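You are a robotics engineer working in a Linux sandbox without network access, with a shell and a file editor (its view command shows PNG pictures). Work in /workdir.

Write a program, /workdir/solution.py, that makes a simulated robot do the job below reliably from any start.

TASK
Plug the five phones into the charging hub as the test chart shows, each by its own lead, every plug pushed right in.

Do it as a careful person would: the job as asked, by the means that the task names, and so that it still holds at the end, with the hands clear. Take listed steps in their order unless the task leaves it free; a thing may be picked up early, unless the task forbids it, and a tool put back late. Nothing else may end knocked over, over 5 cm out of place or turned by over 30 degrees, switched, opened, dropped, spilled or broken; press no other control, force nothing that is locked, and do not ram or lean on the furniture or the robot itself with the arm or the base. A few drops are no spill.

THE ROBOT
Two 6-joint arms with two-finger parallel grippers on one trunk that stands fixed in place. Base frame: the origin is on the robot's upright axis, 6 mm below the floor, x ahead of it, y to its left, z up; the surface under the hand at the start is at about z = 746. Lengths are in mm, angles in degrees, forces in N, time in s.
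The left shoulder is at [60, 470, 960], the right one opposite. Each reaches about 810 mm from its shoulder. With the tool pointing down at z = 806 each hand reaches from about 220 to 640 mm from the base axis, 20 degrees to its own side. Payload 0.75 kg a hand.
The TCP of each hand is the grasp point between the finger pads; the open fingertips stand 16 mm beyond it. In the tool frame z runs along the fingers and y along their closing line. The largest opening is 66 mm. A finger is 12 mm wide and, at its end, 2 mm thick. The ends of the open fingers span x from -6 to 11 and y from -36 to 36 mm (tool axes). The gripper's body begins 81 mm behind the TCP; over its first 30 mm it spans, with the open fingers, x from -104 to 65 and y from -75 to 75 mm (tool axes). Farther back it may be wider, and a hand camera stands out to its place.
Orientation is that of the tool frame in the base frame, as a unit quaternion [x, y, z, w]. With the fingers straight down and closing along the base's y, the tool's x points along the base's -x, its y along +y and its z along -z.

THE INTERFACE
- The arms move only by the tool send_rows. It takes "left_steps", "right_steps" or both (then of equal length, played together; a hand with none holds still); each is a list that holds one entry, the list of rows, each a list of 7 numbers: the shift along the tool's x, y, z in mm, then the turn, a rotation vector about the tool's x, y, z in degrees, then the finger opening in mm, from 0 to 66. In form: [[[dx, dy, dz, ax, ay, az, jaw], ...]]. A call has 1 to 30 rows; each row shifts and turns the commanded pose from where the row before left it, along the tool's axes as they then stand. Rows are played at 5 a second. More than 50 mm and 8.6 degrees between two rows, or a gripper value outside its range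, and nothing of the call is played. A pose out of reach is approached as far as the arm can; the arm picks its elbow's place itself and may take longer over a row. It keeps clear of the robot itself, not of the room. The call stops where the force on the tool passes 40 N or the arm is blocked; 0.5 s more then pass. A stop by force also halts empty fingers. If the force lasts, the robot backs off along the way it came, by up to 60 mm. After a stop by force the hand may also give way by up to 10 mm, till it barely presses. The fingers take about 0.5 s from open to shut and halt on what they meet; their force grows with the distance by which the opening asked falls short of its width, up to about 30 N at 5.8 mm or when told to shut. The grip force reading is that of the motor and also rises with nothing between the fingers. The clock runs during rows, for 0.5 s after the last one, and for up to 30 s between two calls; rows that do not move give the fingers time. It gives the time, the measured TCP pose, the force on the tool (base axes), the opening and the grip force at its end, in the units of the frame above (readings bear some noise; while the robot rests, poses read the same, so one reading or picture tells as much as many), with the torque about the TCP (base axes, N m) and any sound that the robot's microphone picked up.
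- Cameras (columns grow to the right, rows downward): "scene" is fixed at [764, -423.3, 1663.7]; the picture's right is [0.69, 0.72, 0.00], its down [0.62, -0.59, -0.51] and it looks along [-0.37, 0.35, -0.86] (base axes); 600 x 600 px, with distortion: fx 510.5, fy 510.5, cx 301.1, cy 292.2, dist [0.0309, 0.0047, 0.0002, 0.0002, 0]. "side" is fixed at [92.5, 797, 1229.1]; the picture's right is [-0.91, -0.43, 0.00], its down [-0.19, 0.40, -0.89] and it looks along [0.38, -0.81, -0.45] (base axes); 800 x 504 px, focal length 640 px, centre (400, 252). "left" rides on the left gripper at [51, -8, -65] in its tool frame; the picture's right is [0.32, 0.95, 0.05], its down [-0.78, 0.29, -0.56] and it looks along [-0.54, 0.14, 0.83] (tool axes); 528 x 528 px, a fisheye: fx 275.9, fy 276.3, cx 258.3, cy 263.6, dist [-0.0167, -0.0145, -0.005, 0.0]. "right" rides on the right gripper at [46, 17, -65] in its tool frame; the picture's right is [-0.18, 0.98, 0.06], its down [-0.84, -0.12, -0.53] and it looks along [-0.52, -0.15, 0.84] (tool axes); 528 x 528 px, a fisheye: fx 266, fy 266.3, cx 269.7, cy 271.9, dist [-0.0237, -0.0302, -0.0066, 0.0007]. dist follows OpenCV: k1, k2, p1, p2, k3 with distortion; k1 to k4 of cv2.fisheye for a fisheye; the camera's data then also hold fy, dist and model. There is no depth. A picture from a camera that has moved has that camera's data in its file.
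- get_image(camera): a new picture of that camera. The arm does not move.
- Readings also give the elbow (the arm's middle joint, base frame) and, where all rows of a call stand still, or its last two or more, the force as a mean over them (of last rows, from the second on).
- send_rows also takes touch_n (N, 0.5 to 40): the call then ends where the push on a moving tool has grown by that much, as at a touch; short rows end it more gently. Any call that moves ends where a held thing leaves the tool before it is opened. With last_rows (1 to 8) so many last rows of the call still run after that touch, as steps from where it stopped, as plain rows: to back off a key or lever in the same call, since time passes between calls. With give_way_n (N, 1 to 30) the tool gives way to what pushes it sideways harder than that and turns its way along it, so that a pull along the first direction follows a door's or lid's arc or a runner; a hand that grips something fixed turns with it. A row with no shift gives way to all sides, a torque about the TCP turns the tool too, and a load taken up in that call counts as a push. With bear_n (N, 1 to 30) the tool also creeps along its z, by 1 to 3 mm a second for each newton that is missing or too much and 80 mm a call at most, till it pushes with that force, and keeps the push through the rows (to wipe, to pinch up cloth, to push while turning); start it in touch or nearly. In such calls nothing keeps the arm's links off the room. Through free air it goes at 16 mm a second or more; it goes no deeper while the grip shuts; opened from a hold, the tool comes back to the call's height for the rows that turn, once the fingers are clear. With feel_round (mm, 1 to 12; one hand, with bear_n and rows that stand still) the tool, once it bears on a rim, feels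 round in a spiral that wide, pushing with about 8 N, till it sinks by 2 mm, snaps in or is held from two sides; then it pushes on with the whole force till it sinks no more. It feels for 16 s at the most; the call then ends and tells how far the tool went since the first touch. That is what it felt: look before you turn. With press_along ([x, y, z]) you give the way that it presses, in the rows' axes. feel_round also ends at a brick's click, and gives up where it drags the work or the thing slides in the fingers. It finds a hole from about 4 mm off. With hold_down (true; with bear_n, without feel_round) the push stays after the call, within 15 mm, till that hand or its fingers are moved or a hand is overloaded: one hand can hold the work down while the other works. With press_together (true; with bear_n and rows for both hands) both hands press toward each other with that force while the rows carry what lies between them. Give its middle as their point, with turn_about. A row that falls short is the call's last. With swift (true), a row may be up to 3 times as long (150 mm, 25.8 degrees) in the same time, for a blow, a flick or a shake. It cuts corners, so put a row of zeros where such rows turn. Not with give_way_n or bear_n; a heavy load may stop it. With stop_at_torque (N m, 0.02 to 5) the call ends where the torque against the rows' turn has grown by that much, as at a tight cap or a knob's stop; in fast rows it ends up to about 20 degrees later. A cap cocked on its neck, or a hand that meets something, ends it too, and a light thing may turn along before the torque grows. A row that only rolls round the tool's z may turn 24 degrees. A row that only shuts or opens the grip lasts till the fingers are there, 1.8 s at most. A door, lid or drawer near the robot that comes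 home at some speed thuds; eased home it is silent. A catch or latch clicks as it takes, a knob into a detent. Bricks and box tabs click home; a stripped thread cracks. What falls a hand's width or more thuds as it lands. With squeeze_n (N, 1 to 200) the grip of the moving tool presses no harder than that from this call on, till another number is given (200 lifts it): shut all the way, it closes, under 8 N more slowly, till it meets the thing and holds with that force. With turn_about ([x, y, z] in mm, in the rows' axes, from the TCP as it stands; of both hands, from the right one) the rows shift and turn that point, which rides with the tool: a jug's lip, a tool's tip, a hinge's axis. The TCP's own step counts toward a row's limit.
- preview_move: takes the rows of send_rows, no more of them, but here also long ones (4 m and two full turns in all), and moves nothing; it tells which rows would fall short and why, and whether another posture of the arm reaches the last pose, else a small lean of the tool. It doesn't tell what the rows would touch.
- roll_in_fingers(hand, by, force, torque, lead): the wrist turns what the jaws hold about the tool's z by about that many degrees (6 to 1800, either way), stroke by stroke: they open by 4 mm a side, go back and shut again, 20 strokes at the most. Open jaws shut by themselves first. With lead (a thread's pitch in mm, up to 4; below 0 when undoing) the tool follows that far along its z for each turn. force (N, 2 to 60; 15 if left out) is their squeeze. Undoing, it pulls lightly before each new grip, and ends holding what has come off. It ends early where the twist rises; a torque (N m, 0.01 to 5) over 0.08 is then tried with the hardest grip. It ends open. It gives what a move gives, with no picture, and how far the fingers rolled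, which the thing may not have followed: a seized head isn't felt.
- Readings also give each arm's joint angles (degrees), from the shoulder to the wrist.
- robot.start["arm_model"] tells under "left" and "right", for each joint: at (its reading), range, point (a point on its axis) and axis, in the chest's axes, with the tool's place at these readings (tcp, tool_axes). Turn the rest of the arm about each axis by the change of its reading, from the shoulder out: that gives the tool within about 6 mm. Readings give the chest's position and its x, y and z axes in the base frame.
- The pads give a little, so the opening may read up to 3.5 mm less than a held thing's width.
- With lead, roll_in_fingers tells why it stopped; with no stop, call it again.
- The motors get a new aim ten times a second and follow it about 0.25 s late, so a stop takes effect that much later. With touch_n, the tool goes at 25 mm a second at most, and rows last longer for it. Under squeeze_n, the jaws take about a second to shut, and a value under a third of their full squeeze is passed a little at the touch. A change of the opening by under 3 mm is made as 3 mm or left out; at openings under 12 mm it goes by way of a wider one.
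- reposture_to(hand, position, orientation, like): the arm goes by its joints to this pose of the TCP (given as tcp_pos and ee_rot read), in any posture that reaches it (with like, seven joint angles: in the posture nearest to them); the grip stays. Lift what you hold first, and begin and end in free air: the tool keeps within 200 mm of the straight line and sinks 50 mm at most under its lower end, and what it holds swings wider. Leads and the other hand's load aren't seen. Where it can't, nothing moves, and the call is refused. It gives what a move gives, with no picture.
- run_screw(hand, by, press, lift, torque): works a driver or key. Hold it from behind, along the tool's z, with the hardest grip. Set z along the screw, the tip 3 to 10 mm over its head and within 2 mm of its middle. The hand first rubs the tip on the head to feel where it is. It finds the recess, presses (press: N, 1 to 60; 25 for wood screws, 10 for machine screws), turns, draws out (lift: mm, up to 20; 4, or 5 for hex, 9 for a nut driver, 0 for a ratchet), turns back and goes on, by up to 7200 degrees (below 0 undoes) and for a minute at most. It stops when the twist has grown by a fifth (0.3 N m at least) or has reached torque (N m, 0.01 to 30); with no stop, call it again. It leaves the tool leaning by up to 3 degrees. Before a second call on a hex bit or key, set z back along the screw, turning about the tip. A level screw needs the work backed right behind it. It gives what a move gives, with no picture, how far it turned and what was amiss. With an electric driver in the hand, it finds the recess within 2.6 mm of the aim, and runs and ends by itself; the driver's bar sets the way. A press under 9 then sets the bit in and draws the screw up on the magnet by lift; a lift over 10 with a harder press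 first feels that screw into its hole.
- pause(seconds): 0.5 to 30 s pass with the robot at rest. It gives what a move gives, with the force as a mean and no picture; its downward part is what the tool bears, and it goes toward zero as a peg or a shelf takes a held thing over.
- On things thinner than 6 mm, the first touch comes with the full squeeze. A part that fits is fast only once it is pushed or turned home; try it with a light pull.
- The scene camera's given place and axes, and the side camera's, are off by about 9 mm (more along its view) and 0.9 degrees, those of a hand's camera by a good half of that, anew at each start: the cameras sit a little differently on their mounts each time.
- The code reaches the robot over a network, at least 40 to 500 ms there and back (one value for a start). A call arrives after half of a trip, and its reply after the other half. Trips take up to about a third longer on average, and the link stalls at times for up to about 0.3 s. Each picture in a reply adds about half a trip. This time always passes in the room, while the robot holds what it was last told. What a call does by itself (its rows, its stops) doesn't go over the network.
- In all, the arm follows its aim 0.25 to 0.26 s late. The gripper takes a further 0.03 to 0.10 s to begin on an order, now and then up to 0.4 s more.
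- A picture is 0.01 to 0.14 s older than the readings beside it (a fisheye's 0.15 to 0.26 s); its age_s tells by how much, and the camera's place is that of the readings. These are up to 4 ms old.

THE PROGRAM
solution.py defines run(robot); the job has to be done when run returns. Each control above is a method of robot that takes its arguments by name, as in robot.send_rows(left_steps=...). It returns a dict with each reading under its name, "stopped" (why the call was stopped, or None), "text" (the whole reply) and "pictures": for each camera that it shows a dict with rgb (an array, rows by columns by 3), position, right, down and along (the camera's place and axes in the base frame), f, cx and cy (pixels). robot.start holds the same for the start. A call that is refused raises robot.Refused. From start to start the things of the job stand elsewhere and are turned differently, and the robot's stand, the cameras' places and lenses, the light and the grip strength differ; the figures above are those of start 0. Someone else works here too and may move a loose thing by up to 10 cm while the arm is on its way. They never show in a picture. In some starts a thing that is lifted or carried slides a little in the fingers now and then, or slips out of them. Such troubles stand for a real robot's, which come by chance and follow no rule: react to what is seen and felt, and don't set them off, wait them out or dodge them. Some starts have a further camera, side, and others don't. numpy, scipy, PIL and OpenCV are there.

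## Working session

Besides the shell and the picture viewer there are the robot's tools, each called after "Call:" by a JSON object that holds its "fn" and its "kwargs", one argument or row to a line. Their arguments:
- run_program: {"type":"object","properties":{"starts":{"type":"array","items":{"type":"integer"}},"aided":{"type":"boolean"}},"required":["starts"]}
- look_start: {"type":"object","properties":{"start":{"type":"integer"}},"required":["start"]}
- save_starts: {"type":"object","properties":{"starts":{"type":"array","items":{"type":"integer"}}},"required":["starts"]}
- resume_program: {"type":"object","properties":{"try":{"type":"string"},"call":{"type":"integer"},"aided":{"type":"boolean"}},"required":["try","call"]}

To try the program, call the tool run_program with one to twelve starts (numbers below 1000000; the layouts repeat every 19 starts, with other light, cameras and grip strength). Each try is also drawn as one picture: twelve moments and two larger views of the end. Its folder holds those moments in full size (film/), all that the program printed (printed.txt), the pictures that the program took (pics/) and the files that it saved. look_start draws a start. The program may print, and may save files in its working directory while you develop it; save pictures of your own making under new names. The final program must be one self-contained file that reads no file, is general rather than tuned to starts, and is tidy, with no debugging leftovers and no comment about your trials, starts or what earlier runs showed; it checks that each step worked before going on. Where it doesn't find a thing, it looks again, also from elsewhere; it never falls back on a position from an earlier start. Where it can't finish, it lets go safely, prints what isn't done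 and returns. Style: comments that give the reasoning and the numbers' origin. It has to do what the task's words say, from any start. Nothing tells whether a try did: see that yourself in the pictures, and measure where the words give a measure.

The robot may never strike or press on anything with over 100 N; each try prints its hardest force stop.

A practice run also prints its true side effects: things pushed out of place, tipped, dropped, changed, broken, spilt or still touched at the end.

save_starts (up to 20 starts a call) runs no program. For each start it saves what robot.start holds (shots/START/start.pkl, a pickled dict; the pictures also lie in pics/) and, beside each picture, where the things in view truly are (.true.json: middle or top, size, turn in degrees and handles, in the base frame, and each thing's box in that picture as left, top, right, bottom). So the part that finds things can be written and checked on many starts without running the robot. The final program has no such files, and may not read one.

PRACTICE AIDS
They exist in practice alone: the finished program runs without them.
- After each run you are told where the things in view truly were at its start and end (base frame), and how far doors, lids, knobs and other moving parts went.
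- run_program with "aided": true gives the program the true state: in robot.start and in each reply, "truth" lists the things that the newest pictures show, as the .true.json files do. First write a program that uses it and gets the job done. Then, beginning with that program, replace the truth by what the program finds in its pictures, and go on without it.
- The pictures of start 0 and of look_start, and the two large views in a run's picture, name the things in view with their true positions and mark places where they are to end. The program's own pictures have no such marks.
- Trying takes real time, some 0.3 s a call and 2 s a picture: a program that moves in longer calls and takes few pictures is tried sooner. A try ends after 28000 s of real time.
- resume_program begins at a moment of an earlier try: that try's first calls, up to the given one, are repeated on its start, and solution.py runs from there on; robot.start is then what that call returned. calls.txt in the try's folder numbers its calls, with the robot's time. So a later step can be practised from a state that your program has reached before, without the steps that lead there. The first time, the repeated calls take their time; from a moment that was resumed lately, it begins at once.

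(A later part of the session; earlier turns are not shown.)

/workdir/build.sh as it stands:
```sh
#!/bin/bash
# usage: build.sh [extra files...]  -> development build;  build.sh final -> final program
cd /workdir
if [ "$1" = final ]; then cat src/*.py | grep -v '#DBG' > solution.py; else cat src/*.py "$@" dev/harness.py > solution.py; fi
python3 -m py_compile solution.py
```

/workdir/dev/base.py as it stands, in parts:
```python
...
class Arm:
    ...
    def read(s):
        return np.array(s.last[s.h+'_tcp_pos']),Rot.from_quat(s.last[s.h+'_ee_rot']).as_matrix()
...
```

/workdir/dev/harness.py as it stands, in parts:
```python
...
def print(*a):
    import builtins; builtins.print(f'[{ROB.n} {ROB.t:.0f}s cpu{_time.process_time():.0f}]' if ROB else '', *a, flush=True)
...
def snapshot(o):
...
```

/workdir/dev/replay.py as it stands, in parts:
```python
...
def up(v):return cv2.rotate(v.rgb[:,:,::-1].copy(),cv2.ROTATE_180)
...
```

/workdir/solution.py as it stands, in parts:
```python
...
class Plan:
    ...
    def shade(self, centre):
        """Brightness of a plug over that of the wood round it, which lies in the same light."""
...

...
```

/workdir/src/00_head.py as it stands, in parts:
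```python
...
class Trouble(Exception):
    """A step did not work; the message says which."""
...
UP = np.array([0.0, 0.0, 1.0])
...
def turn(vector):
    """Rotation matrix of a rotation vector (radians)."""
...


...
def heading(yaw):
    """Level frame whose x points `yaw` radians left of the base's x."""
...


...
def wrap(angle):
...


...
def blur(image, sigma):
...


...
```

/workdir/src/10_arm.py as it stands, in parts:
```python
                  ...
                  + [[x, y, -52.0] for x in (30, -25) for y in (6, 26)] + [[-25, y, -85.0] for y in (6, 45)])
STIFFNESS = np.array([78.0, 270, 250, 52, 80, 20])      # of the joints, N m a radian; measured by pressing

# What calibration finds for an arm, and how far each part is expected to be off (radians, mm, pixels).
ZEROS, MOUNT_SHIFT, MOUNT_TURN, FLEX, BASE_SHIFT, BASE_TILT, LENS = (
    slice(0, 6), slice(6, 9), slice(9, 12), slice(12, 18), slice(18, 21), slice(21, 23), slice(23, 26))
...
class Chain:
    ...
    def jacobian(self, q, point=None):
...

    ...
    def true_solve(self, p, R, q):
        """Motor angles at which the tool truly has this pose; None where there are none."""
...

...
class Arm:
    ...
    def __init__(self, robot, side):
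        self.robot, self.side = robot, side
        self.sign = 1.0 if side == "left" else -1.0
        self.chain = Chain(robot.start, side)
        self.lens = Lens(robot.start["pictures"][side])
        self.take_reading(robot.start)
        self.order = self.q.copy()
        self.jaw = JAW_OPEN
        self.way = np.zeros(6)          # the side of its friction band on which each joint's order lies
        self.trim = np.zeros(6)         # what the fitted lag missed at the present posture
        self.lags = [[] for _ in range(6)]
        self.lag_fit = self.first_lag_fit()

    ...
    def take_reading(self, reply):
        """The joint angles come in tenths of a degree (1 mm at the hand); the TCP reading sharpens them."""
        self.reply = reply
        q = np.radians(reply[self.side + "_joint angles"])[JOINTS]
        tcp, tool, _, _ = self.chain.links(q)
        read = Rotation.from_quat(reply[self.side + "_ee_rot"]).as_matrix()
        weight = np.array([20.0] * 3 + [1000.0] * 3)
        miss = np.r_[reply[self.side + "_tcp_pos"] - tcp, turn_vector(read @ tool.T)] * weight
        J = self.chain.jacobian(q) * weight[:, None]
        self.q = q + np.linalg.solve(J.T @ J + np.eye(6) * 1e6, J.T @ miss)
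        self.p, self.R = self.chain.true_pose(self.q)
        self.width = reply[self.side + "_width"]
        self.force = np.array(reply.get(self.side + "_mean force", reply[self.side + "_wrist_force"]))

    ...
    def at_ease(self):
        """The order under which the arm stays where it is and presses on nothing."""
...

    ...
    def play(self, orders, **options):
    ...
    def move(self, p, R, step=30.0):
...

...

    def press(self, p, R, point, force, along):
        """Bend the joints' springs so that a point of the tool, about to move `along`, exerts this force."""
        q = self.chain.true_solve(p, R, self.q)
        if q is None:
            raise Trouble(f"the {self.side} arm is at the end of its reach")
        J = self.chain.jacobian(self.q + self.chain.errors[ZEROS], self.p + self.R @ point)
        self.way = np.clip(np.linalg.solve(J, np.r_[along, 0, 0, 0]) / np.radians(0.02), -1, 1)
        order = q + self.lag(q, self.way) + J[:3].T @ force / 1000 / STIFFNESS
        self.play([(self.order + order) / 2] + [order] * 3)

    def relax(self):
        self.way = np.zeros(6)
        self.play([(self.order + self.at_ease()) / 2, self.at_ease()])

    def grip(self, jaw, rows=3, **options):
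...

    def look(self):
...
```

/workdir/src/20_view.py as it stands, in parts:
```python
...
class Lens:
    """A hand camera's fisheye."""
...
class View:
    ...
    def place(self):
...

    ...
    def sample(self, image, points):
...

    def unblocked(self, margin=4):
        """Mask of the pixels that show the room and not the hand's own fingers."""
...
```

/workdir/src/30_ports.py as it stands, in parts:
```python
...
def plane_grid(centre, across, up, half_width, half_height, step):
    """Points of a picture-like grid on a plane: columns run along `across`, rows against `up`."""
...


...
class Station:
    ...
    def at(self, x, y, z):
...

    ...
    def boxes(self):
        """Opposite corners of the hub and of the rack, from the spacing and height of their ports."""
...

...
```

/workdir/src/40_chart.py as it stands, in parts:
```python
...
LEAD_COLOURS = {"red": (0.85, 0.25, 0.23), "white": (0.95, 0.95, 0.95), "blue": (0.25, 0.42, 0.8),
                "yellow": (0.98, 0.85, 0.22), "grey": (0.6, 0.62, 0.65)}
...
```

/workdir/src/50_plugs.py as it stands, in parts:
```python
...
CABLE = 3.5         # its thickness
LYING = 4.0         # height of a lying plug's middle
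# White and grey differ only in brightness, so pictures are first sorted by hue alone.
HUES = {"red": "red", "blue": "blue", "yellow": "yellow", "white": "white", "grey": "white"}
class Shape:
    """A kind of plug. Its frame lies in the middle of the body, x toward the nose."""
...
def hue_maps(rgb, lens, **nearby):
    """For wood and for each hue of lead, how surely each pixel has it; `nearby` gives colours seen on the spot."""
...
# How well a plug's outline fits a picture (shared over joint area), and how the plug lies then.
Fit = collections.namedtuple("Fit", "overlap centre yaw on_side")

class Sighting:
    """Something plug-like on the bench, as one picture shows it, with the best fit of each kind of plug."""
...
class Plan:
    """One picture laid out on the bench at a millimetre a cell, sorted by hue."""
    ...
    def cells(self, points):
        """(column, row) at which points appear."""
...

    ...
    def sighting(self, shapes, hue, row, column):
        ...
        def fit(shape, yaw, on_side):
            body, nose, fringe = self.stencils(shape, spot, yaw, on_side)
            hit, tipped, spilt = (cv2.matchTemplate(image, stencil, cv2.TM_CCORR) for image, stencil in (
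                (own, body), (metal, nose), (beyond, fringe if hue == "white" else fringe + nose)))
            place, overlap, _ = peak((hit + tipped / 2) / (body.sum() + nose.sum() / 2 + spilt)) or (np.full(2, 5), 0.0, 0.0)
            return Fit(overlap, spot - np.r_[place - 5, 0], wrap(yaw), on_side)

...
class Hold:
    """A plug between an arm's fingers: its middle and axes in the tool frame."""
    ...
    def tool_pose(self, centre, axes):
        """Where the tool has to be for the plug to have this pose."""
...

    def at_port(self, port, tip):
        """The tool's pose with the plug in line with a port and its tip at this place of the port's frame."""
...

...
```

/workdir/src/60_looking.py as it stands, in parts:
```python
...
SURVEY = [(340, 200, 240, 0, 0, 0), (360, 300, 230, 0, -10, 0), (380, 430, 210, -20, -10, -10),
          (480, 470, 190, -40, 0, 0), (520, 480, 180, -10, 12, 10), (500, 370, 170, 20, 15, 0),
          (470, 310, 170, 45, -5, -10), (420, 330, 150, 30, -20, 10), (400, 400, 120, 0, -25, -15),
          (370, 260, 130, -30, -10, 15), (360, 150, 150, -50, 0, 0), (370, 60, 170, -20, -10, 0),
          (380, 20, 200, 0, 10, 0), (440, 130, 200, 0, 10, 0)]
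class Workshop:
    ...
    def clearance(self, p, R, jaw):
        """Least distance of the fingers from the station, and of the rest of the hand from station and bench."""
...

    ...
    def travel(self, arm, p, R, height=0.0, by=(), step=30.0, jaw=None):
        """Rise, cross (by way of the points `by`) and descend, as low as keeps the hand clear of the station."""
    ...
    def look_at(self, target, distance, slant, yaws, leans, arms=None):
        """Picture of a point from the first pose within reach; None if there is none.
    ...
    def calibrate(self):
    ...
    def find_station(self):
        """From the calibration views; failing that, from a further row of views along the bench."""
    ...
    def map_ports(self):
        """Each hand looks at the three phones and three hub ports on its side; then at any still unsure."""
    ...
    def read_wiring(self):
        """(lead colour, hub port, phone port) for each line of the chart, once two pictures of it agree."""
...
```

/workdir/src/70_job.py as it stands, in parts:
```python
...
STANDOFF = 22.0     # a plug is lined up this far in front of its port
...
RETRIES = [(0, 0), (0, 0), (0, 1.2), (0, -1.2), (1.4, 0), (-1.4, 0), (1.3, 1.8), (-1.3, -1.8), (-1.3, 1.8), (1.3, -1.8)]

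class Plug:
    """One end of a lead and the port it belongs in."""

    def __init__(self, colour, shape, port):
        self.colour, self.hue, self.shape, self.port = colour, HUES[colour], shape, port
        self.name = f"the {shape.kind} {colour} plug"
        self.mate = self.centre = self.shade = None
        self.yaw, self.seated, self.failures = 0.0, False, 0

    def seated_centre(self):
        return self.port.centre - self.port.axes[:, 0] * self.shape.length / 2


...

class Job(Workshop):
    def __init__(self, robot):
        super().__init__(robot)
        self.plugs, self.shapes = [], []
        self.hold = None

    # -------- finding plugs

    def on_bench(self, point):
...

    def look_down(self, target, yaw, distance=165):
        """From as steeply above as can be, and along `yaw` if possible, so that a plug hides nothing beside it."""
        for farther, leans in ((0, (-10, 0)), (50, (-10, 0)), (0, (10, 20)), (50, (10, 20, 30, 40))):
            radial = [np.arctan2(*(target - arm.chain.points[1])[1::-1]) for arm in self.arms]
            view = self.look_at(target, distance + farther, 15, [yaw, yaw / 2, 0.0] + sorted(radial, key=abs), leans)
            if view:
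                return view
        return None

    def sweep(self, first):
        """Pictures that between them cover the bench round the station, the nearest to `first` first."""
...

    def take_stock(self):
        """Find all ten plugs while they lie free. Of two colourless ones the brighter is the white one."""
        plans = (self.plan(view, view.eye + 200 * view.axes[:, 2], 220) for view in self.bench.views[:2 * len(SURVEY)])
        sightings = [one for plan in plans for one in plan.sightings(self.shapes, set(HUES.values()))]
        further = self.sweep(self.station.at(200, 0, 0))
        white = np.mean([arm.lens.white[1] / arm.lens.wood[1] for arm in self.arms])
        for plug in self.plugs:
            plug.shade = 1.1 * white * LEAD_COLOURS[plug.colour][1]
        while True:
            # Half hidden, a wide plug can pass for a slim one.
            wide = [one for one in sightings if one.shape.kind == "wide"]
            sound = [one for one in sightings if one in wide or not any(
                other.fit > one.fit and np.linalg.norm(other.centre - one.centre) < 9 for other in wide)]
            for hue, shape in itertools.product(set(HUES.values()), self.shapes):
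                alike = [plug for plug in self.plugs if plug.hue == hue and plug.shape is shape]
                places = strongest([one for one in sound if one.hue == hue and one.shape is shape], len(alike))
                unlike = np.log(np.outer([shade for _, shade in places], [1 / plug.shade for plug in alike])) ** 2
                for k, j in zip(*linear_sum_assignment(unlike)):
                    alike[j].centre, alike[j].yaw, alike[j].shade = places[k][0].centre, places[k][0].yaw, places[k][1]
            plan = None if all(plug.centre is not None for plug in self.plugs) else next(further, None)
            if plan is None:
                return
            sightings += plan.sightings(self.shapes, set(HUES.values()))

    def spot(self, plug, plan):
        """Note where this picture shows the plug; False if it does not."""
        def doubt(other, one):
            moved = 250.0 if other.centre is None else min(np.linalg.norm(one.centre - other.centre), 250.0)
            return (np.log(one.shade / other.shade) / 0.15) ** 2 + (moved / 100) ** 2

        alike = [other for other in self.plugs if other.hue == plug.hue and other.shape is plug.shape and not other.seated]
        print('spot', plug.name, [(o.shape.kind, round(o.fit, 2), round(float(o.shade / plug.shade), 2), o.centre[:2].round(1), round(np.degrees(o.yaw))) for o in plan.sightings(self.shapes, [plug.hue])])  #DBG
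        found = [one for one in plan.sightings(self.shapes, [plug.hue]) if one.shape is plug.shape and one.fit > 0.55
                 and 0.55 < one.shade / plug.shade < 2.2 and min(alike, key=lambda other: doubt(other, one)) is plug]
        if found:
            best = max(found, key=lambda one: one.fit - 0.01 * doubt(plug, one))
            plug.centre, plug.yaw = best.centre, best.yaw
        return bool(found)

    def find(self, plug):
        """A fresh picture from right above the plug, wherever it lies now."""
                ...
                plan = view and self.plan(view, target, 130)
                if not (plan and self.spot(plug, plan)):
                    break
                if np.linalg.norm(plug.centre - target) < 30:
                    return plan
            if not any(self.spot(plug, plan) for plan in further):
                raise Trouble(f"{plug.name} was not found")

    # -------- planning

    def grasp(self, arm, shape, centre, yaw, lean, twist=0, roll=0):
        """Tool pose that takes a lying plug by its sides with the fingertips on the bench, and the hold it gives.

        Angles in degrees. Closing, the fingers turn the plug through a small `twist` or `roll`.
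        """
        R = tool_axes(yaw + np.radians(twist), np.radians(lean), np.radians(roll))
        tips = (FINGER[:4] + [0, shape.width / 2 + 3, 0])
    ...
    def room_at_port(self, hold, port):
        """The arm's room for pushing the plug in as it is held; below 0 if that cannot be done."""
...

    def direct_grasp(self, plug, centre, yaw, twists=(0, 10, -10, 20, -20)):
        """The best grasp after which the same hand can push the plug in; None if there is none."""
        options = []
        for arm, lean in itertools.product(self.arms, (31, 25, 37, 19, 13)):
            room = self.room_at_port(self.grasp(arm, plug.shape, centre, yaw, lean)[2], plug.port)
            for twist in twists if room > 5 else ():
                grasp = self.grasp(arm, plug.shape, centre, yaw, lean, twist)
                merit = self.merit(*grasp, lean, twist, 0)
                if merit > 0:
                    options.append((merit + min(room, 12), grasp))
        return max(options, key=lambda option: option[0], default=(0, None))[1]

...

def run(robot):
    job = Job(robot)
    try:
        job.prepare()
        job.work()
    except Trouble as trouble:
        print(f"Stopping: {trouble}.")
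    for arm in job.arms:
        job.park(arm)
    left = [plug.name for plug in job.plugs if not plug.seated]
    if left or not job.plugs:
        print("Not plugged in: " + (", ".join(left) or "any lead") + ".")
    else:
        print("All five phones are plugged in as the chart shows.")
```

View /workdir/v/a.png

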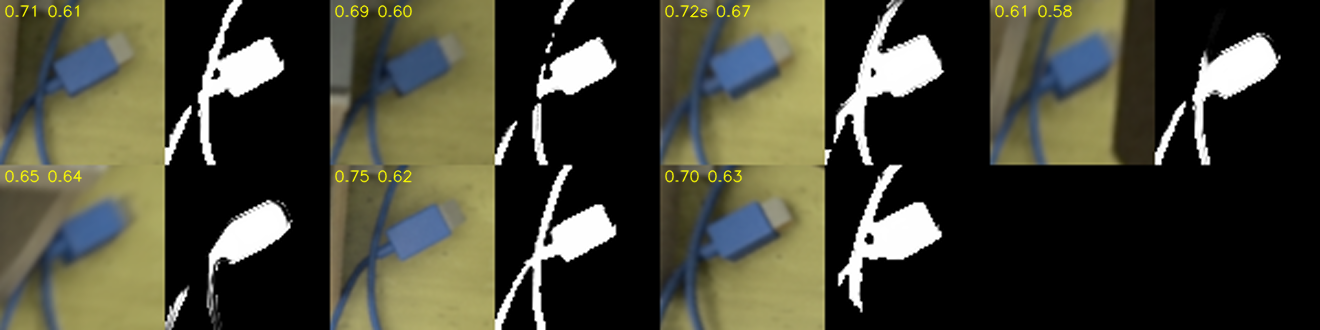

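```bash
cd /workdir && python3 - <<'E'
s=open('src/50_plugs.py').read()
s=s.replace('''            return Fit(overlap, spot - np.r_[place - 5, 0], wrap(yaw), on_side)''','''            return Fit(overlap - 0.03 * on_side, spot - np.r_[place - 5, 0], wrap(yaw))        # flat is likelier''')
s=s.replace('"overlap centre yaw on_side"','"overlap centre yaw"')
open('src/50_plugs.py','w').write(s)

s=open('src/10_arm.py').read()
a=s.index('    def press(');b=s.index('    def relax(')
s=s[:a]+'''    def press(self, p, R, point, loads, lead):
        """Bend the joints' springs so that a point of the tool exerts these loads (force and torque) in turn.

        `lead` is how far the order lay ahead of the joints as they came this way through free air.
        """
        q = self.chain.true_solve(p, R, self.q)
        if q is None:
            raise Trouble(f"the {self.side} arm is at the end of its reach")
        J = self.chain.jacobian(self.q + self.chain.errors[ZEROS], self.p + self.R @ point)
        J[:3] /= 1000
        orders = self.q + np.clip(q - self.q + lead + loads @ J / STIFFNESS, -MOST_BEND, MOST_BEND)
        self.play([(self.order + orders[0]) / 2, *orders])

'''+s[b:]
s=s.replace('''measured by pressing
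''','''measured by pressing
MOST_BEND = 0.12        # radians; with a joint 7.5 degrees off its order, the robot takes the arm to be blocked
''')
s=s.replace('''        self.lens = Lens(robot.start["pictures"][side])
''','''        self.lens = Lens(robot.start["pictures"][side])
        self.snaps = 0                  # how many have been heard
''')
s=s.replace('''        self.reply = reply
''','''        self.reply = reply
        self.snaps += "snap" in reply.get("text", "")
''')
open('src/10_arm.py','w').write(s)

s=open('src/70_job.py').read()
s=s.replace("LYING = 4.0         # height of a lying plug's middle\n","")
a=s.index('class Plug:');b=s.index('class Job(')
s=s[:a]+'''# One round of wiggling for each newton of push: force ahead, left and up, and torque about the upright (N m).
WIGGLE = np.array([[1, 0.3 * y, 0.35 * z, 0, 0, 0.025 * z] for y, z in
                   [(1, 0), (1, 1), (0, 1), (-1, 1), (-1, 0), (-1, -1), (0, -1), (1, -1), (0, 0), (0, 0)]])


class Plug:
    """One end of a lead and the port it belongs in."""

    def __init__(self, colour, shape, port):
        self.colour, self.hue, self.shape, self.port = colour, HUES[colour], shape, port
        self.name = f"the {shape.kind} {colour} plug"
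        self.mate = self.centre = self.shade = None
        self.yaw, self.seated, self.dragged = 0.0, False, False
        self.failures = self.rolls = 0

    def seated_centre(self):
        return self.port.centre - self.port.axes[:, 0] * self.shape.length / 2

    def likeness(self, sighting):
        """How well a sighting suits this plug by outline, shade and place; below 0 it is something else."""
        gain = (sighting.fits[self.shape].overlap - 0.52) / 0.02
        gain -= (np.log(sighting.shade / self.shade) / (0.15 if self.hue == "white" else 0.35)) ** 2
        if self.centre is not None:
            gain -= min(np.linalg.norm(sighting.centre - self.centre) / (120 if self.dragged else 50), 3.0) ** 2
        return gain

    def seen_as(self, sighting):
        _, self.centre, self.yaw = sighting.fits[self.shape]
        self.dragged = False


def pair_up(plugs, sightings):
    """Which sighting is which plug, for those that have one."""
    gains = np.array([[max(plug.likeness(one), 0.0) for one in sightings] for plug in plugs])
    return {plugs[i]: sightings[j] for i, j in zip(*linear_sum_assignment(-gains)) if gains[i, j] > 0}


def strongest(sightings, count):
    """The places where most pictures agree on a plug, each with its best fits and its median shade."""
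    places = []
    while sightings and len(places) < count:
        groups = [[other for other in sightings if np.linalg.norm(other.centre - one.centre) < 10] for one in sightings]
        group = max(groups, key=lambda group: sum((one.overlap - 0.5) ** 3 for one in group))
        fits = {shape: max((one.fits[shape] for one in group), key=lambda fit: fit.overlap) for shape in group[0].fits}
        places.append(Sighting(fits, np.median([one.shade for one in group])))
        sightings = [one for one in sightings if one not in group]
    return [place for place in places if place.overlap > 0.64]


'''+s[b:]
a=s.index('    def take_stock(');b=s.index('    # -------- planning')
s=s[:a]+'''    def take_stock(self):
        """Find all ten plugs while they lie free. Of two colourless ones the brighter is the white one."""
        white = np.mean([arm.lens.white[1] / arm.lens.wood[1] for arm in self.arms])
        for plug in self.plugs:
            plug.shade = 1.05 * white * LEAD_COLOURS[plug.colour][1]
        plans = (self.plan(view, view.eye + 200 * view.axes[:, 2], 220) for view in self.bench.views[:2 * len(SURVEY)])
        further = self.sweep(self.station.at(200, 0, 0))
        sightings, found = {hue: [] for hue in HUES.values()}, {}
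        while plans:
            for plan in plans:
                for hue, seen in sightings.items():
                    seen += plan.sightings(self.shapes, hue)
            found = {}
            for hue, seen in sightings.items():
                alike = [plug for plug in self.plugs if plug.hue == hue]
                found |= pair_up(alike, strongest(seen, len(alike)))
            plans = list(itertools.islice(further, len(found) < len(self.plugs)))
        for plug, sighting in found.items():
            print('stock', plug.name, sighting.centre, round(sighting.overlap, 2), round(float(sighting.shade / plug.shade), 2))  #DBG
            plug.seen_as(sighting)
            plug.shade = sighting.shade

    def spot(self, plug, plan):
        """Note where this picture shows the plug and those like it; False if it does not show this one."""
        sightings = plan.sightings(self.shapes, plug.hue)
        found = pair_up([other for other in self.plugs if other.hue == plug.hue and not other.seated], sightings)
        print('spot', plug in found, [(*(round(f.overlap, 2) for f in o.fits.values()), round(float(o.shade / plug.shade), 2), *o.centre[:2].round().tolist(), round(np.degrees(o.fits[plug.shape].yaw))) for o in sightings])  #DBG
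        for other, sighting in found.items():
            if other is plug or sighting.overlap > 0.7:
                other.seen_as(sighting)
        return plug in found

    def find(self, plug):
        """A fresh picture from right above the plug, wherever it lies now."""
        further = self.sweep(plug.port.centre if plug.centre is None else plug.centre)
        while True:
            for turned in (0.0, 0.0, 0.6) if plug.centre is not None else ():
                target, roughly = plug.centre, plug.dragged
                view = self.look_down(target, *((0.0, 230) if roughly else (plug.yaw + turned, 165)))
                plan = view and self.plan(view, target, 180)
                if not (plan and self.spot(plug, plan)):
                    break
                if np.linalg.norm(plug.centre - target) < 30 and not roughly:
                    return plan
            if not any(self.spot(plug, plan) for plan in further):
                raise Trouble(f"{plug.name} was not found")

'''+s[b:]
s=s.replace('def look_down(self, target, yaw, distance=165):','def look_down(self, target, yaw, distance):')

a=s.index('    def direct_grasp(');b=s.index('def run(robot):')
s=s[:a]+'''    def direct_grasp(self, plug):
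        """The best grasp after which the same hand can push the plug in; None if there is none."""
        options = []
        for arm, lean in itertools.product(self.arms, (31, 25, 37, 19, 13)):
            room = self.room_at_port(self.grasp(arm, plug.shape, plug.centre, plug.yaw, lean)[2], plug.port)
            for twist in (0, 10, -10, 20, -20) if room > 5 else ():
                grasp = self.grasp(arm, plug.shape, plug.centre, plug.yaw, lean, twist)
                merit = self.merit(*grasp, lean, twist, 0)
                if merit > 0:
                    options.append((merit + min(room, 12), grasp))
        return max(options, key=lambda option: option[0], default=(0, None))[1]

    def resting_places(self, plug, hold, roll=0):
        """Where this hand can lay the plug so that a direct grasp follows, the handiest first.

        Gives the plug's middle and yaw there and the tool's pose, which may be rolled about the plug (degrees).
        """
        bend = plug.centre - 200 * heading(plug.yaw)[:, 0]     # the cable will trail toward about here
        options = []
        for x, y, yaw in itertools.product(range(270, 600, 30), range(-450, 430, 30), np.radians(range(-75, 76, 25))):
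            centre = self.on_bench([x, y])
            local = self.station.local(centre)
            in_front = abs(local[1]) < 170 and local[0] > -85      # seated plugs stand out 45 mm from the hub
            taut = plug.mate.seated and np.linalg.norm(centre - plug.mate.port.centre) > 330
            if not in_front and not taut and self.station.clearance(centre[None]) > 55:
                trail = np.arctan2(*(centre - bend)[1::-1])
                effort = (np.linalg.norm(centre - plug.centre) + 0.7 * np.linalg.norm(centre - plug.port.centre)
                          + 40 * abs(wrap(yaw - trail)) + 25 * yaw ** 2 + max(0, 310 - x))
                options.append((effort, centre, yaw))
        takers = [(arm, lean) for arm in self.arms for lean in (31, 19)
                  if self.room_at_port(self.grasp(arm, plug.shape, plug.centre, 0.0, lean)[2], plug.port) > 5]
        for _, centre, yaw in sorted(options, key=lambda option: option[0]):
            # Rolled, the lower finger needs room to open.
            p, R = hold.tool_pose(centre + UP * (8 if roll else 1), heading(yaw) @ turn([np.radians(roll), 0, 0]))
            # The stiff cable may turn the plug once it is let go, so the next grasp needs some leeway.
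            if self.clearance(p, R, 30) > 4 and hold.arm.chain.room(p, R) > 3 and any(
                    all(self.merit(*self.grasp(arm, plug.shape, centre, yaw + turned, lean), 31, 0, 0) > 63
                        for turned in (-0.35, 0.35)) for arm, lean in takers):
                yield centre, yaw, p, R

    def fetching_grasp(self, plug):
        """The best of all grasps that can bring the plug to a resting place."""
        options = []
        for arm, lean, twist, flip, roll in itertools.product(
                self.arms, (45, 40, 30, 20, 10, 0, -10, -20, -30), (0, 13, -13, 26, -26), (0, 180), (0, 12, -12, 24, -24)):
            grasp = self.grasp(arm, plug.shape, plug.centre, plug.yaw, lean, twist + flip, roll)
            options.append((self.merit(*grasp, lean, twist, roll) - flip / 60, grasp))
        for merit, grasp in sorted(options, key=lambda option: -option[0])[:8]:
            if merit > 0 and next(self.resting_places(plug, grasp[2]), None):
                return grasp
        raise Trouble(f"{plug.name} lies out of reach")

    # -------- handling

    @staticmethod
    def finger_gaps(plug, plan):
        """How far to the plug's left and right a fingertip may come down without enclosing a neighbour."""
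        axes, gaps = heading(plug.yaw), []
        for outward in (axes[:, 1], -axes[:, 1]):
            points = plane_grid(plug.centre + (plug.shape.width / 2 + 9) * outward, outward, axes[:, 0], 6, 7, 1.0)
            bare = cv2.remap(plan.maps["wood"] + 1 - plan.known, plan.cells(points).astype(np.float32), None, cv2.INTER_LINEAR)
            free = 3 + np.r_[bare.mean(0)[1:] < 0.75, True].argmax()
            gaps.append(np.clip(free / 2 - 1, 3.0, 6.0))
        return gaps

    def pick(self, plug, grasp, plan):
        """Lift the plug; True if it is held by its edges, as it should be, False if it lay on its side."""
        p, R, hold = grasp
        arm, shape, axes = hold.arm, plug.shape, heading(plug.yaw)
        left, right = self.finger_gaps(plug, plan)
        p = p + axes[:, 1] * (left - right) / 2
        # The fingers come down shut and open only just above the plug, so that no arching cable gets between them.
        self.travel(arm, p + 24 * UP, R, height=80, jaw=1)
        below = self.plan(arm.look(), plug.centre, 0)
        middle = np.s_[Plan.HALF + 2:-Plan.HALF - 2, Plan.HALF + 2:-Plan.HALF - 2]
        print('pick', arm.side, 'gaps', left, right, 'hue', np.array([below.maps[plug.hue][middle].mean(), below.known[middle].mean()]), 'z', R[:, 2] @ axes, 'q', np.degrees(arm.q).round())  #DBG
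        if below.maps["wood"][middle].mean() > 0.7:
            raise Trouble(f"{plug.name} has been moved")
        opening = shape.width + left + right + 18 * abs(R[:, 1] @ axes[:, 0])
        arm.grip(opening, rows=1)
        aim = p.copy()
        for _ in range(3):
            arm.move(aim + 11 * UP, R, step=6)
            miss = (arm.p - p) @ axes[:, :2]
            print('   above', (arm.p - p) @ axes)  #DBG
            if abs(miss[0]) < 2.5 and abs(miss[1]) < 0.4 * min(left, right):
                break
            aim -= 0.6 * axes[:, :2] @ miss
            arm.move(aim + 22 * UP, R, step=10)
        for _ in range(3):
            aim[2] -= 1.0
            arm.move(aim, R, step=4)
            if arm.p[2] < p[2] + 1.0:
                break
        arm.grip(0, rows=5)
        print('   shut', (arm.p - p) @ axes, arm.width, round(shape.width, 1))  #DBG
        flat, on_side = (-2.4 < arm.width - size < 0.2 for size in (shape.width, shape.height))     # the pads give 1 mm
        if not (flat or on_side):
            if abs(arm.width + 1 - plug.mate.shape.width) < 1 and not plug.mate.seated:
                plug.centre, plug.mate.centre = plug.mate.centre, plug.centre       # it is the other end
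            arm.grip(max(opening, arm.width + 4))
            raise Trouble(f"{plug.name} was not gripped cleanly")
        hold.centre += (p - arm.p) @ R * [1, 0, 1]
        self.hold = hold
        arm.move(p + 35 * UP, R, step=12)
        return flat

    def carry(self, plug, p, R, height):
        """Round the front of the rack and the hub, so that the trailing cable is not laid over them."""
        arm, station, mate = self.hold.arm, self.station, plug.mate
        (_, hub), (_, rack) = station.boxes()
        here, there = station.local(arm.p), station.local(p)
        posts = [(x, side * y) for side in (1, -1) for x, y in ((5, rack[1] + 30), (-70, hub[1] + 10))]
        by = [station.at(x, y, 0) for x, y in sorted(posts, key=lambda post: post[1] * np.sign(there[1] - here[1]))
              if min(here[1], there[1]) < y < max(here[1], there[1])
              and x < here[0] + (there[0] - here[0]) * (y - here[1]) / (there[1] - here[1])]
        if not mate.seated and mate.centre is not None:
            behind = mate.centre - self.on_bench(p)
            mate.centre = self.on_bench(p) + behind * min(1.0, 400 / np.linalg.norm(behind))       # the cable's reach
            mate.dragged = True
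        self.travel(arm, p, R, height, by, step=22)
        if arm.width < 4:
            raise Trouble(f"{plug.name} slipped out of the fingers")

    def let_go(self):
        arm, self.hold = self.hold.arm, None
        arm.relax()
        arm.grip(max(arm.width + 11, 18))
        arm.move(arm.p + 15 * UP - 25 * arm.R[:, 2], arm.R, step=12)

    def put_down(self, plug):
        """On bare wood. A plug held by its faces is tilted well past its tipping point, so that it falls flat."""
        hold, arm = self.hold, self.hold.arm
        rolls = [0]
        if arm.width < plug.shape.height + 1:
            plug.rolls += 1             # the cable's twist may roll it back; then the other way is due
            rolls = np.array([48, 40, -48, -40]) * (-1) ** plug.rolls
        for roll in rolls:
            places = list(itertools.islice(self.resting_places(plug, hold, roll), 40))
            if places:
                break
        else:
            raise Trouble(f"there is no place to lay {plug.name} down")
        self.carry(plug, places[0][2] + 60 * UP, places[0][3], 70)
        view = arm.look()
        maps = hue_maps(blur(view.rgb.astype(np.float32), 0.7), view.lens)
        bare = np.where(view.unblocked(), maps["wood"] + 0.7 * maps[plug.hue], np.float32(0.8))
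        bare = [view.sample(bare, plane_grid(centre, *heading(yaw).T[:2], 30, 24, 1.0)).mean() for centre, yaw, *_ in places]
        centre, yaw, p, R = places[np.argmax(np.array(bare) - 0.001 * np.arange(len(places)))]
        print('NOTE put down', plug.name, centre, round(np.degrees(yaw)), roll, round(float(max(bare)), 2))  #DBG
        self.carry(plug, p + 12 * UP, R, 0)
        arm.move(p, R, step=6)
        plug.centre, plug.yaw = centre, yaw
        self.let_go()

    def tip_in(self, port):
        arm = self.hold.arm
        return (arm.p + arm.R @ self.hold.tip - port.centre) @ port.axes

    def line_up(self, port, across):
        """Bring the tip into the port's mouth. The joints stick, so a miss is mended by a fresh run-up."""
        hold, aim = self.hold, np.array(across, float)
        for allowed in (0.6, 0.7, 0.8, 1.0, np.inf):
            hold.arm.move(*hold.at_port(port, [-12, *aim]), step=5)
            hold.arm.move(*hold.at_port(port, [-2, *aim]), step=2.5)
            miss = self.tip_in(port)[1:] - across
            print('   lined', self.tip_in(port))  #DBG
            if np.abs(miss).max() < allowed:
                return
            aim -= 0.5 * miss

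    def bear(self, port, tip, loads, lead):
        """With the tip at this place, exert loads given in the port's axes; gives where the tip has got to."""
        hold = self.hold
        hold.arm.press(*hold.at_port(port, tip), hold.tip, (loads.reshape(-1, 3) @ port.axes.T).reshape(-1, 6), lead)
        print('   push', round(loads[0, 0]), self.tip_in(port), hold.arm.force @ port.axes, hold.arm.width)  #DBG
        return self.tip_in(port)

    def push(self, port, across):
        """Push ever harder along the port's axis; True once the plug has snapped in and goes no farther.

        The arm's friction leaves side forces of some newtons that cannot be felt but jam the nose; wiggling
        takes them through zero.
        """
        arm, home = self.hold.arm, self.hold.shape.nose
        lead, snaps = arm.order - arm.q, arm.snaps
        tip = self.bear(port, [2.5, *across], 0 * WIGGLE[-2:], lead)
        for force in (3, 6, 9, 12, 15, 18, 21, 24, 27, 30):
            depth, snapped = tip[0], arm.snaps > snaps
            inside = depth > 1.7        # the nose enters 2 to 3 mm freely
            if depth > home + 3 or np.linalg.norm(tip[1:] - across) > 4 or (force > 12 and not inside):
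                break                   # sliding in the fingers, skidding off, or against the rim
            tip = self.bear(port, tip if inside else [2.5, *across], force * WIGGLE[0 if force > 6 and not snapped else -2:], lead)
            if snapped and tip[0] - depth < 0.5:
                break
        return arm.snaps > snaps

    def withdraw(self, port):
        """Straight back out, pulling harder if the nose sticks."""
        arm = self.hold.arm
        arm.relax()
        for force in (4, 8, 12, 17, 23):
            if self.tip_in(port)[0] > 3 and arm.width > 4:
                self.bear(port, self.tip_in(port), -force * WIGGLE[-2:], arm.at_ease() - arm.q)
        arm.move(*self.hold.at_port(port, [-STANDOFF, *np.clip(self.tip_in(port)[1:], -3, 3)]), step=4)

    def insert(self, plug):
        port, arm = plug.port, self.hold.arm
        self.carry(plug, *self.hold.at_port(port, [-STANDOFF, 0, 0]), port.centre[2] - self.bench.z + 50)
        for across in RETRIES:
            measured, clarity = self.hold.measured(arm.look(), plug.hue)
            if clarity > 1.2:           # a plug in plain view gives 1.7 to 4, one behind a cable under 1
                self.hold = measured
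            elif plug.failures < 2:
                raise Trouble(f"{plug.name} cannot be made out between the fingers")
            if abs(arm.width + 1 - plug.shape.width) > 1.5 or self.room_at_port(self.hold, port) < 1.5:
                raise Trouble(f"{plug.name} has shifted in the fingers")
            self.line_up(port, across)
            snaps = arm.snaps
            try:
                self.push(port, across)
            finally:
                plug.seated = arm.snaps > snaps
            if plug.seated:
                return self.let_go()
            print('NOTE missed', plug.name, across, self.tip_in(port))  #DBG
            self.withdraw(port)
        raise Trouble(f"{plug.name} does not go into {port.name}")

    def connect(self, plug):
        """Pick the plug up and push it in; if no hand can do both, first lay it where and how one can."""
        for _ in range(5):
            plan = self.find(plug)
            direct = self.direct_grasp(plug)
            if self.pick(plug, direct or self.fetching_grasp(plug), plan) and direct:
                return self.insert(plug)
            self.put_down(plug)
        raise Trouble(f"{plug.name} does not stay where it can be taken")

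    def recover(self, plug):
        """After a mishap: lay down what is still held, and lift the hands."""
        if self.hold:
            arm = self.hold.arm
            plug.centre = self.on_bench(arm.p + arm.R @ self.hold.centre)
            plug.yaw = np.arctan2(*(arm.R @ self.hold.axes)[1::-1, 0])
            plug.dragged = arm.width < 4
            try:
                if not (plug.seated or plug.dragged):
                    if np.linalg.norm(self.tip_in(plug.port)) < 12:
                        self.withdraw(plug.port)
                    self.put_down(plug)
            finally:
                if self.hold:
                    self.let_go()
        for arm in self.arms:
            if arm.p[2] < self.bench.z + 40:
                arm.move(arm.p + 35 * UP, arm.R, step=12)

    def gap_at_port(self, plug):
        """How far a seated plug stands out of its port, by a picture; None if it is not seen there."""
        port = plug.port
        for swing in (0, 25, -25):
            view = self.look_at(plug.seated_centre(), 125, 22, port.yaw + np.radians(swing + np.array([0, 10, -10])), (0, 10, 20, 30))
            if view:
                arm = next(arm for arm in self.arms if arm.side == view.side)
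                home = Hold(arm, plug.shape, (plug.seated_centre() - view.tcp) @ view.tool, view.tool.T @ port.axes)
                seen, clarity = home.measured(view, plug.hue)
                if clarity > 1.2:
                    # A picture fixes the sight line well and the distance poorly; the port's height settles that.
                    line = view.tcp + view.tool @ seen.centre - view.eye
                    middle = view.eye + line * (port.centre[2] - view.eye[2]) / line[2]
                    print('gap', plug.name, (plug.seated_centre() - middle) @ port.axes)  #DBG
                    return (plug.seated_centre() - middle) @ port.axes[:, 0]
        return None

    # -------- the whole

    def prepare(self):
        self.calibrate()
        self.find_station()
        self.map_ports()
        self.shapes = [Shape(self.station.hub), Shape(self.station.phones)]
        for colour, *ports in self.read_wiring():
            wide, slim = (Plug(colour, shape, port) for shape, port in zip(self.shapes, ports))
            wide.mate, slim.mate = slim, wide
            self.plugs += [wide, slim]
        self.take_stock()

    def urgency(self, plug):
        """Lead by lead, as a half-plugged one arches over its neighbours, and from the middle outward."""
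        if plug.centre is None:
            return -100 - 40 * plug.failures
        side, mate = np.sign(self.station.local(plug.centre)[1]), plug.mate
        wide = plug if plug.shape.kind == "wide" else mate
        # Carried across its own other end, a plug twists the cable, which then rolls or rears up.
        across_mate = not mate.seated and mate.centre is not None and side * (
            (plug.centre - mate.centre) @ (heading(plug.yaw) + heading(mate.yaw))[:, 1]) > 0
        # A phone's cable would hang in the way to a hub port right below it.
        in_the_way = plug is not wide and any(
            abs((other.port.centre - plug.port.centre) @ plug.port.axes[:, 1]) < 20
            for other in self.plugs[::2] if not other.seated)
        return (10 * mate.seated - side * self.station.local(wide.port.centre)[1] / 50
                - 15 * (across_mate or in_the_way) - 40 * (plug.failures // 2))

    def work(self):
        while open_ends := [plug for plug in self.plugs if not plug.seated and plug.failures < 4]:
            plug = max(open_ends, key=self.urgency)
            snapshot(self); print('=====', plug.name)  #DBG
            for step in (self.connect, self.recover, self.recover):
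                try:
                    step(plug)
                    break
                except Trouble as trouble:
                    print(f"Trying again: {trouble}.")
            plug.failures += not plug.seated
        snapshot(self)  #DBG
        for plug in sorted(self.plugs, key=lambda plug: plug.port.centre[1]):
            if plug.seated:
                self.gap_at_port(plug)


'''+s[b:]
open('src/70_job.py','w').write(s)
E
grep -n "jaw" src/60_looking.py; ./build.sh; cat dev/mock.py dev/t18.py | head -60
```

```text
24:    def clearance(self, p, R, jaw):
26:        finger = FINGER[:8] + [0, jaw / 2, 0]
37:    def travel(self, arm, p, R, height=0.0, by=(), step=30.0, jaw=None):
42:        if jaw is not None:
43:            arm.jaw = float(jaw)
44:        jaw = arm.jaw or arm.width
45:        wanted = min(12.0, self.clearance(p, R, jaw) - 4, self.clearance(arm.p, arm.R, jaw) - 4)
49:            if all(self.clearance(*arm.chain.true_pose(q), jaw) > wanted for q in path):
66:                if arm.jaw < JAW_OPEN:
from replay import *
from scipy.spatial.transform import Rotation as Rot
class Mock:
    class Refused(Exception):pass
    def __init__(s,S,n=0):
        s.start=pickle.load(open(f'/workdir/shots/{n}/start.pkl','rb'))
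if __name__=='__main__':
    S=load_src(['/workdir/dev/exp_survey.py']);r=Mock(S)
    for h in('left','right'):
        a=S.Arm(r,h)
        print([round(a.chain.room(np.array([x,a.sign*y,742+hh]),S.tool_axes(*np.radians([ya*a.sign,le,ro*a.sign])))) for x,y,hh,ya,le,ro in S.SURVEY])
        print(len(a.rows(a.path([(np.array([330,a.sign*400,1000]),S.tool_axes(0,0))],30))))
from replay import *
S=load_src();ims=[]
def points(P,shape,eyes):pass
for run in sys.argv[1:]:
    w,rob=world(S,run);st=w.station;V=views_of(S,rob,w.arms,w.n+1)[3:];w.add_views(V)
    rows={'wide':st.hub,'slim':st.phones};P0={k:v.copy() for k,v in S.PLUG_PARTS.items()}
    T={t['name']:t for t in rob.start['truth'] if 'plug' in t['name']}
    for kind in rows:
      out=[]
      for n,t in T.items():
        if kind not in n:continue
        S.PLUG_PARTS[kind]=P0[kind].copy();shape=S.Shape(rows[kind]);c=np.array(t['centre']);c[2]=w.bench.z+4
        vs=[v for v in V if np.linalg.norm(v.eye-c)<200 and v.shows(c,25)]
        F=[f for v in vs for f in S.Plan(v,c,15,st.solids()).sightings([shape],[S.HUES[n.split()[1]]])]
        if len(vs)<3 or not F:continue
        f=max(F,key=lambda f:f.fit);x=np.r_[f.centre,0,0,f.yaw,np.zeros(8)]
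        E=[shape.edges((v.eye-f.centre)@S.heading(f.yaw)) for v in vs]
        def pix(x,v,runs,own):
            r=runs.copy();d=x[6:]
            for k,(m,sz,_) in enumerate(shape.parts):
                dd=[d[:3],d[3:6],[0,d[6],d[6]]][k];sh=[0,d[0]/2+d[3]/2,-d[0]/2][k]
                r[own==k]=(runs[own==k]-m)*(1+dd/sz)+m+[sh,0,0]
            return v.project(x[:3]+r@(S.heading(x[5])@S.turn([x[3],x[4],0])).T)
        for it in range(5):
            obs=[]
            for v,(runs,own) in zip(vs,E):
                e=(v.eye-f.centre)@S.heading(f.yaw);cov=np.zeros(runs.shape[:2],bool)
                for part,co in zip((0,2,None),shape.corners()):cov|=S.hidden(runs,e,co)&(own!=part)[:,None]
                runs,own=runs[~cov.any(1)],own[~cov.any(1)]
                px=pix(x,v,runs,own);al=S.unit(px[:,2]-px[:,0]);nr=al[:,::-1]*[1,-1];s=np.arange(-30,31)*.1
                g=lambda o:cv2.remap(v.rgb.astype(np.float32),(px[:,None]+(s[:,None,None]+o)*nr[:,None,None]).reshape(len(px),-1,2).astype(np.float32),None,cv2.INTER_CUBIC).reshape(len(px),-1,3,3).mean(2)
                m=np.linalg.norm(g(.7)-g(-.7),axis=-1);k=(m*np.exp(-s**2/30)).argmax(1);ok=(m.max(1)>8)&(np.abs(s[k])<2.2)
                obs.append((v,runs[ok],own[ok],nr[ok],(px[:,1]+s[k,None]*nr)[ok]))
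            res=lambda x:np.concatenate([((pix(x,v,r,o)[:,1]-q)*nr).sum(1) for v,r,o,nr,q in obs]+[x[6:]*.1,x[3:5]*30])
            fit=S.least_squares(res,x,loss='cauchy',f_scale=.4);x=fit.x
        sc=shape.length/P0[kind][0,0]
        print(run[-2:],n,len(vs),'z %.2f'%(x[2]-w.bench.z),np.degrees(x[3:5]),'body',P0[kind][0,:3]+x[6:9]/sc,'nose',P0[kind][1,:3]+x[9:12]/sc,'rel %.1f'%(P0[kind][2,1]+x[12]),'res %.2f'%np.median(np.abs(fit.fun)))
        if 'red' in n or 'blue' in n:
            v=min(vs,key=lambda v:np.linalg.norm(v.eye-c)/(v.eye-c)[2]**.5);Z=S.heading(x[5]);ims.append(gam(v.sample(v.rgb,S.plane_grid(x[:3],Z[:,0],Z[:,1],36,14,.1))))
mont(ims[:6],2,'/workdir/v/a.png',1,None)
```

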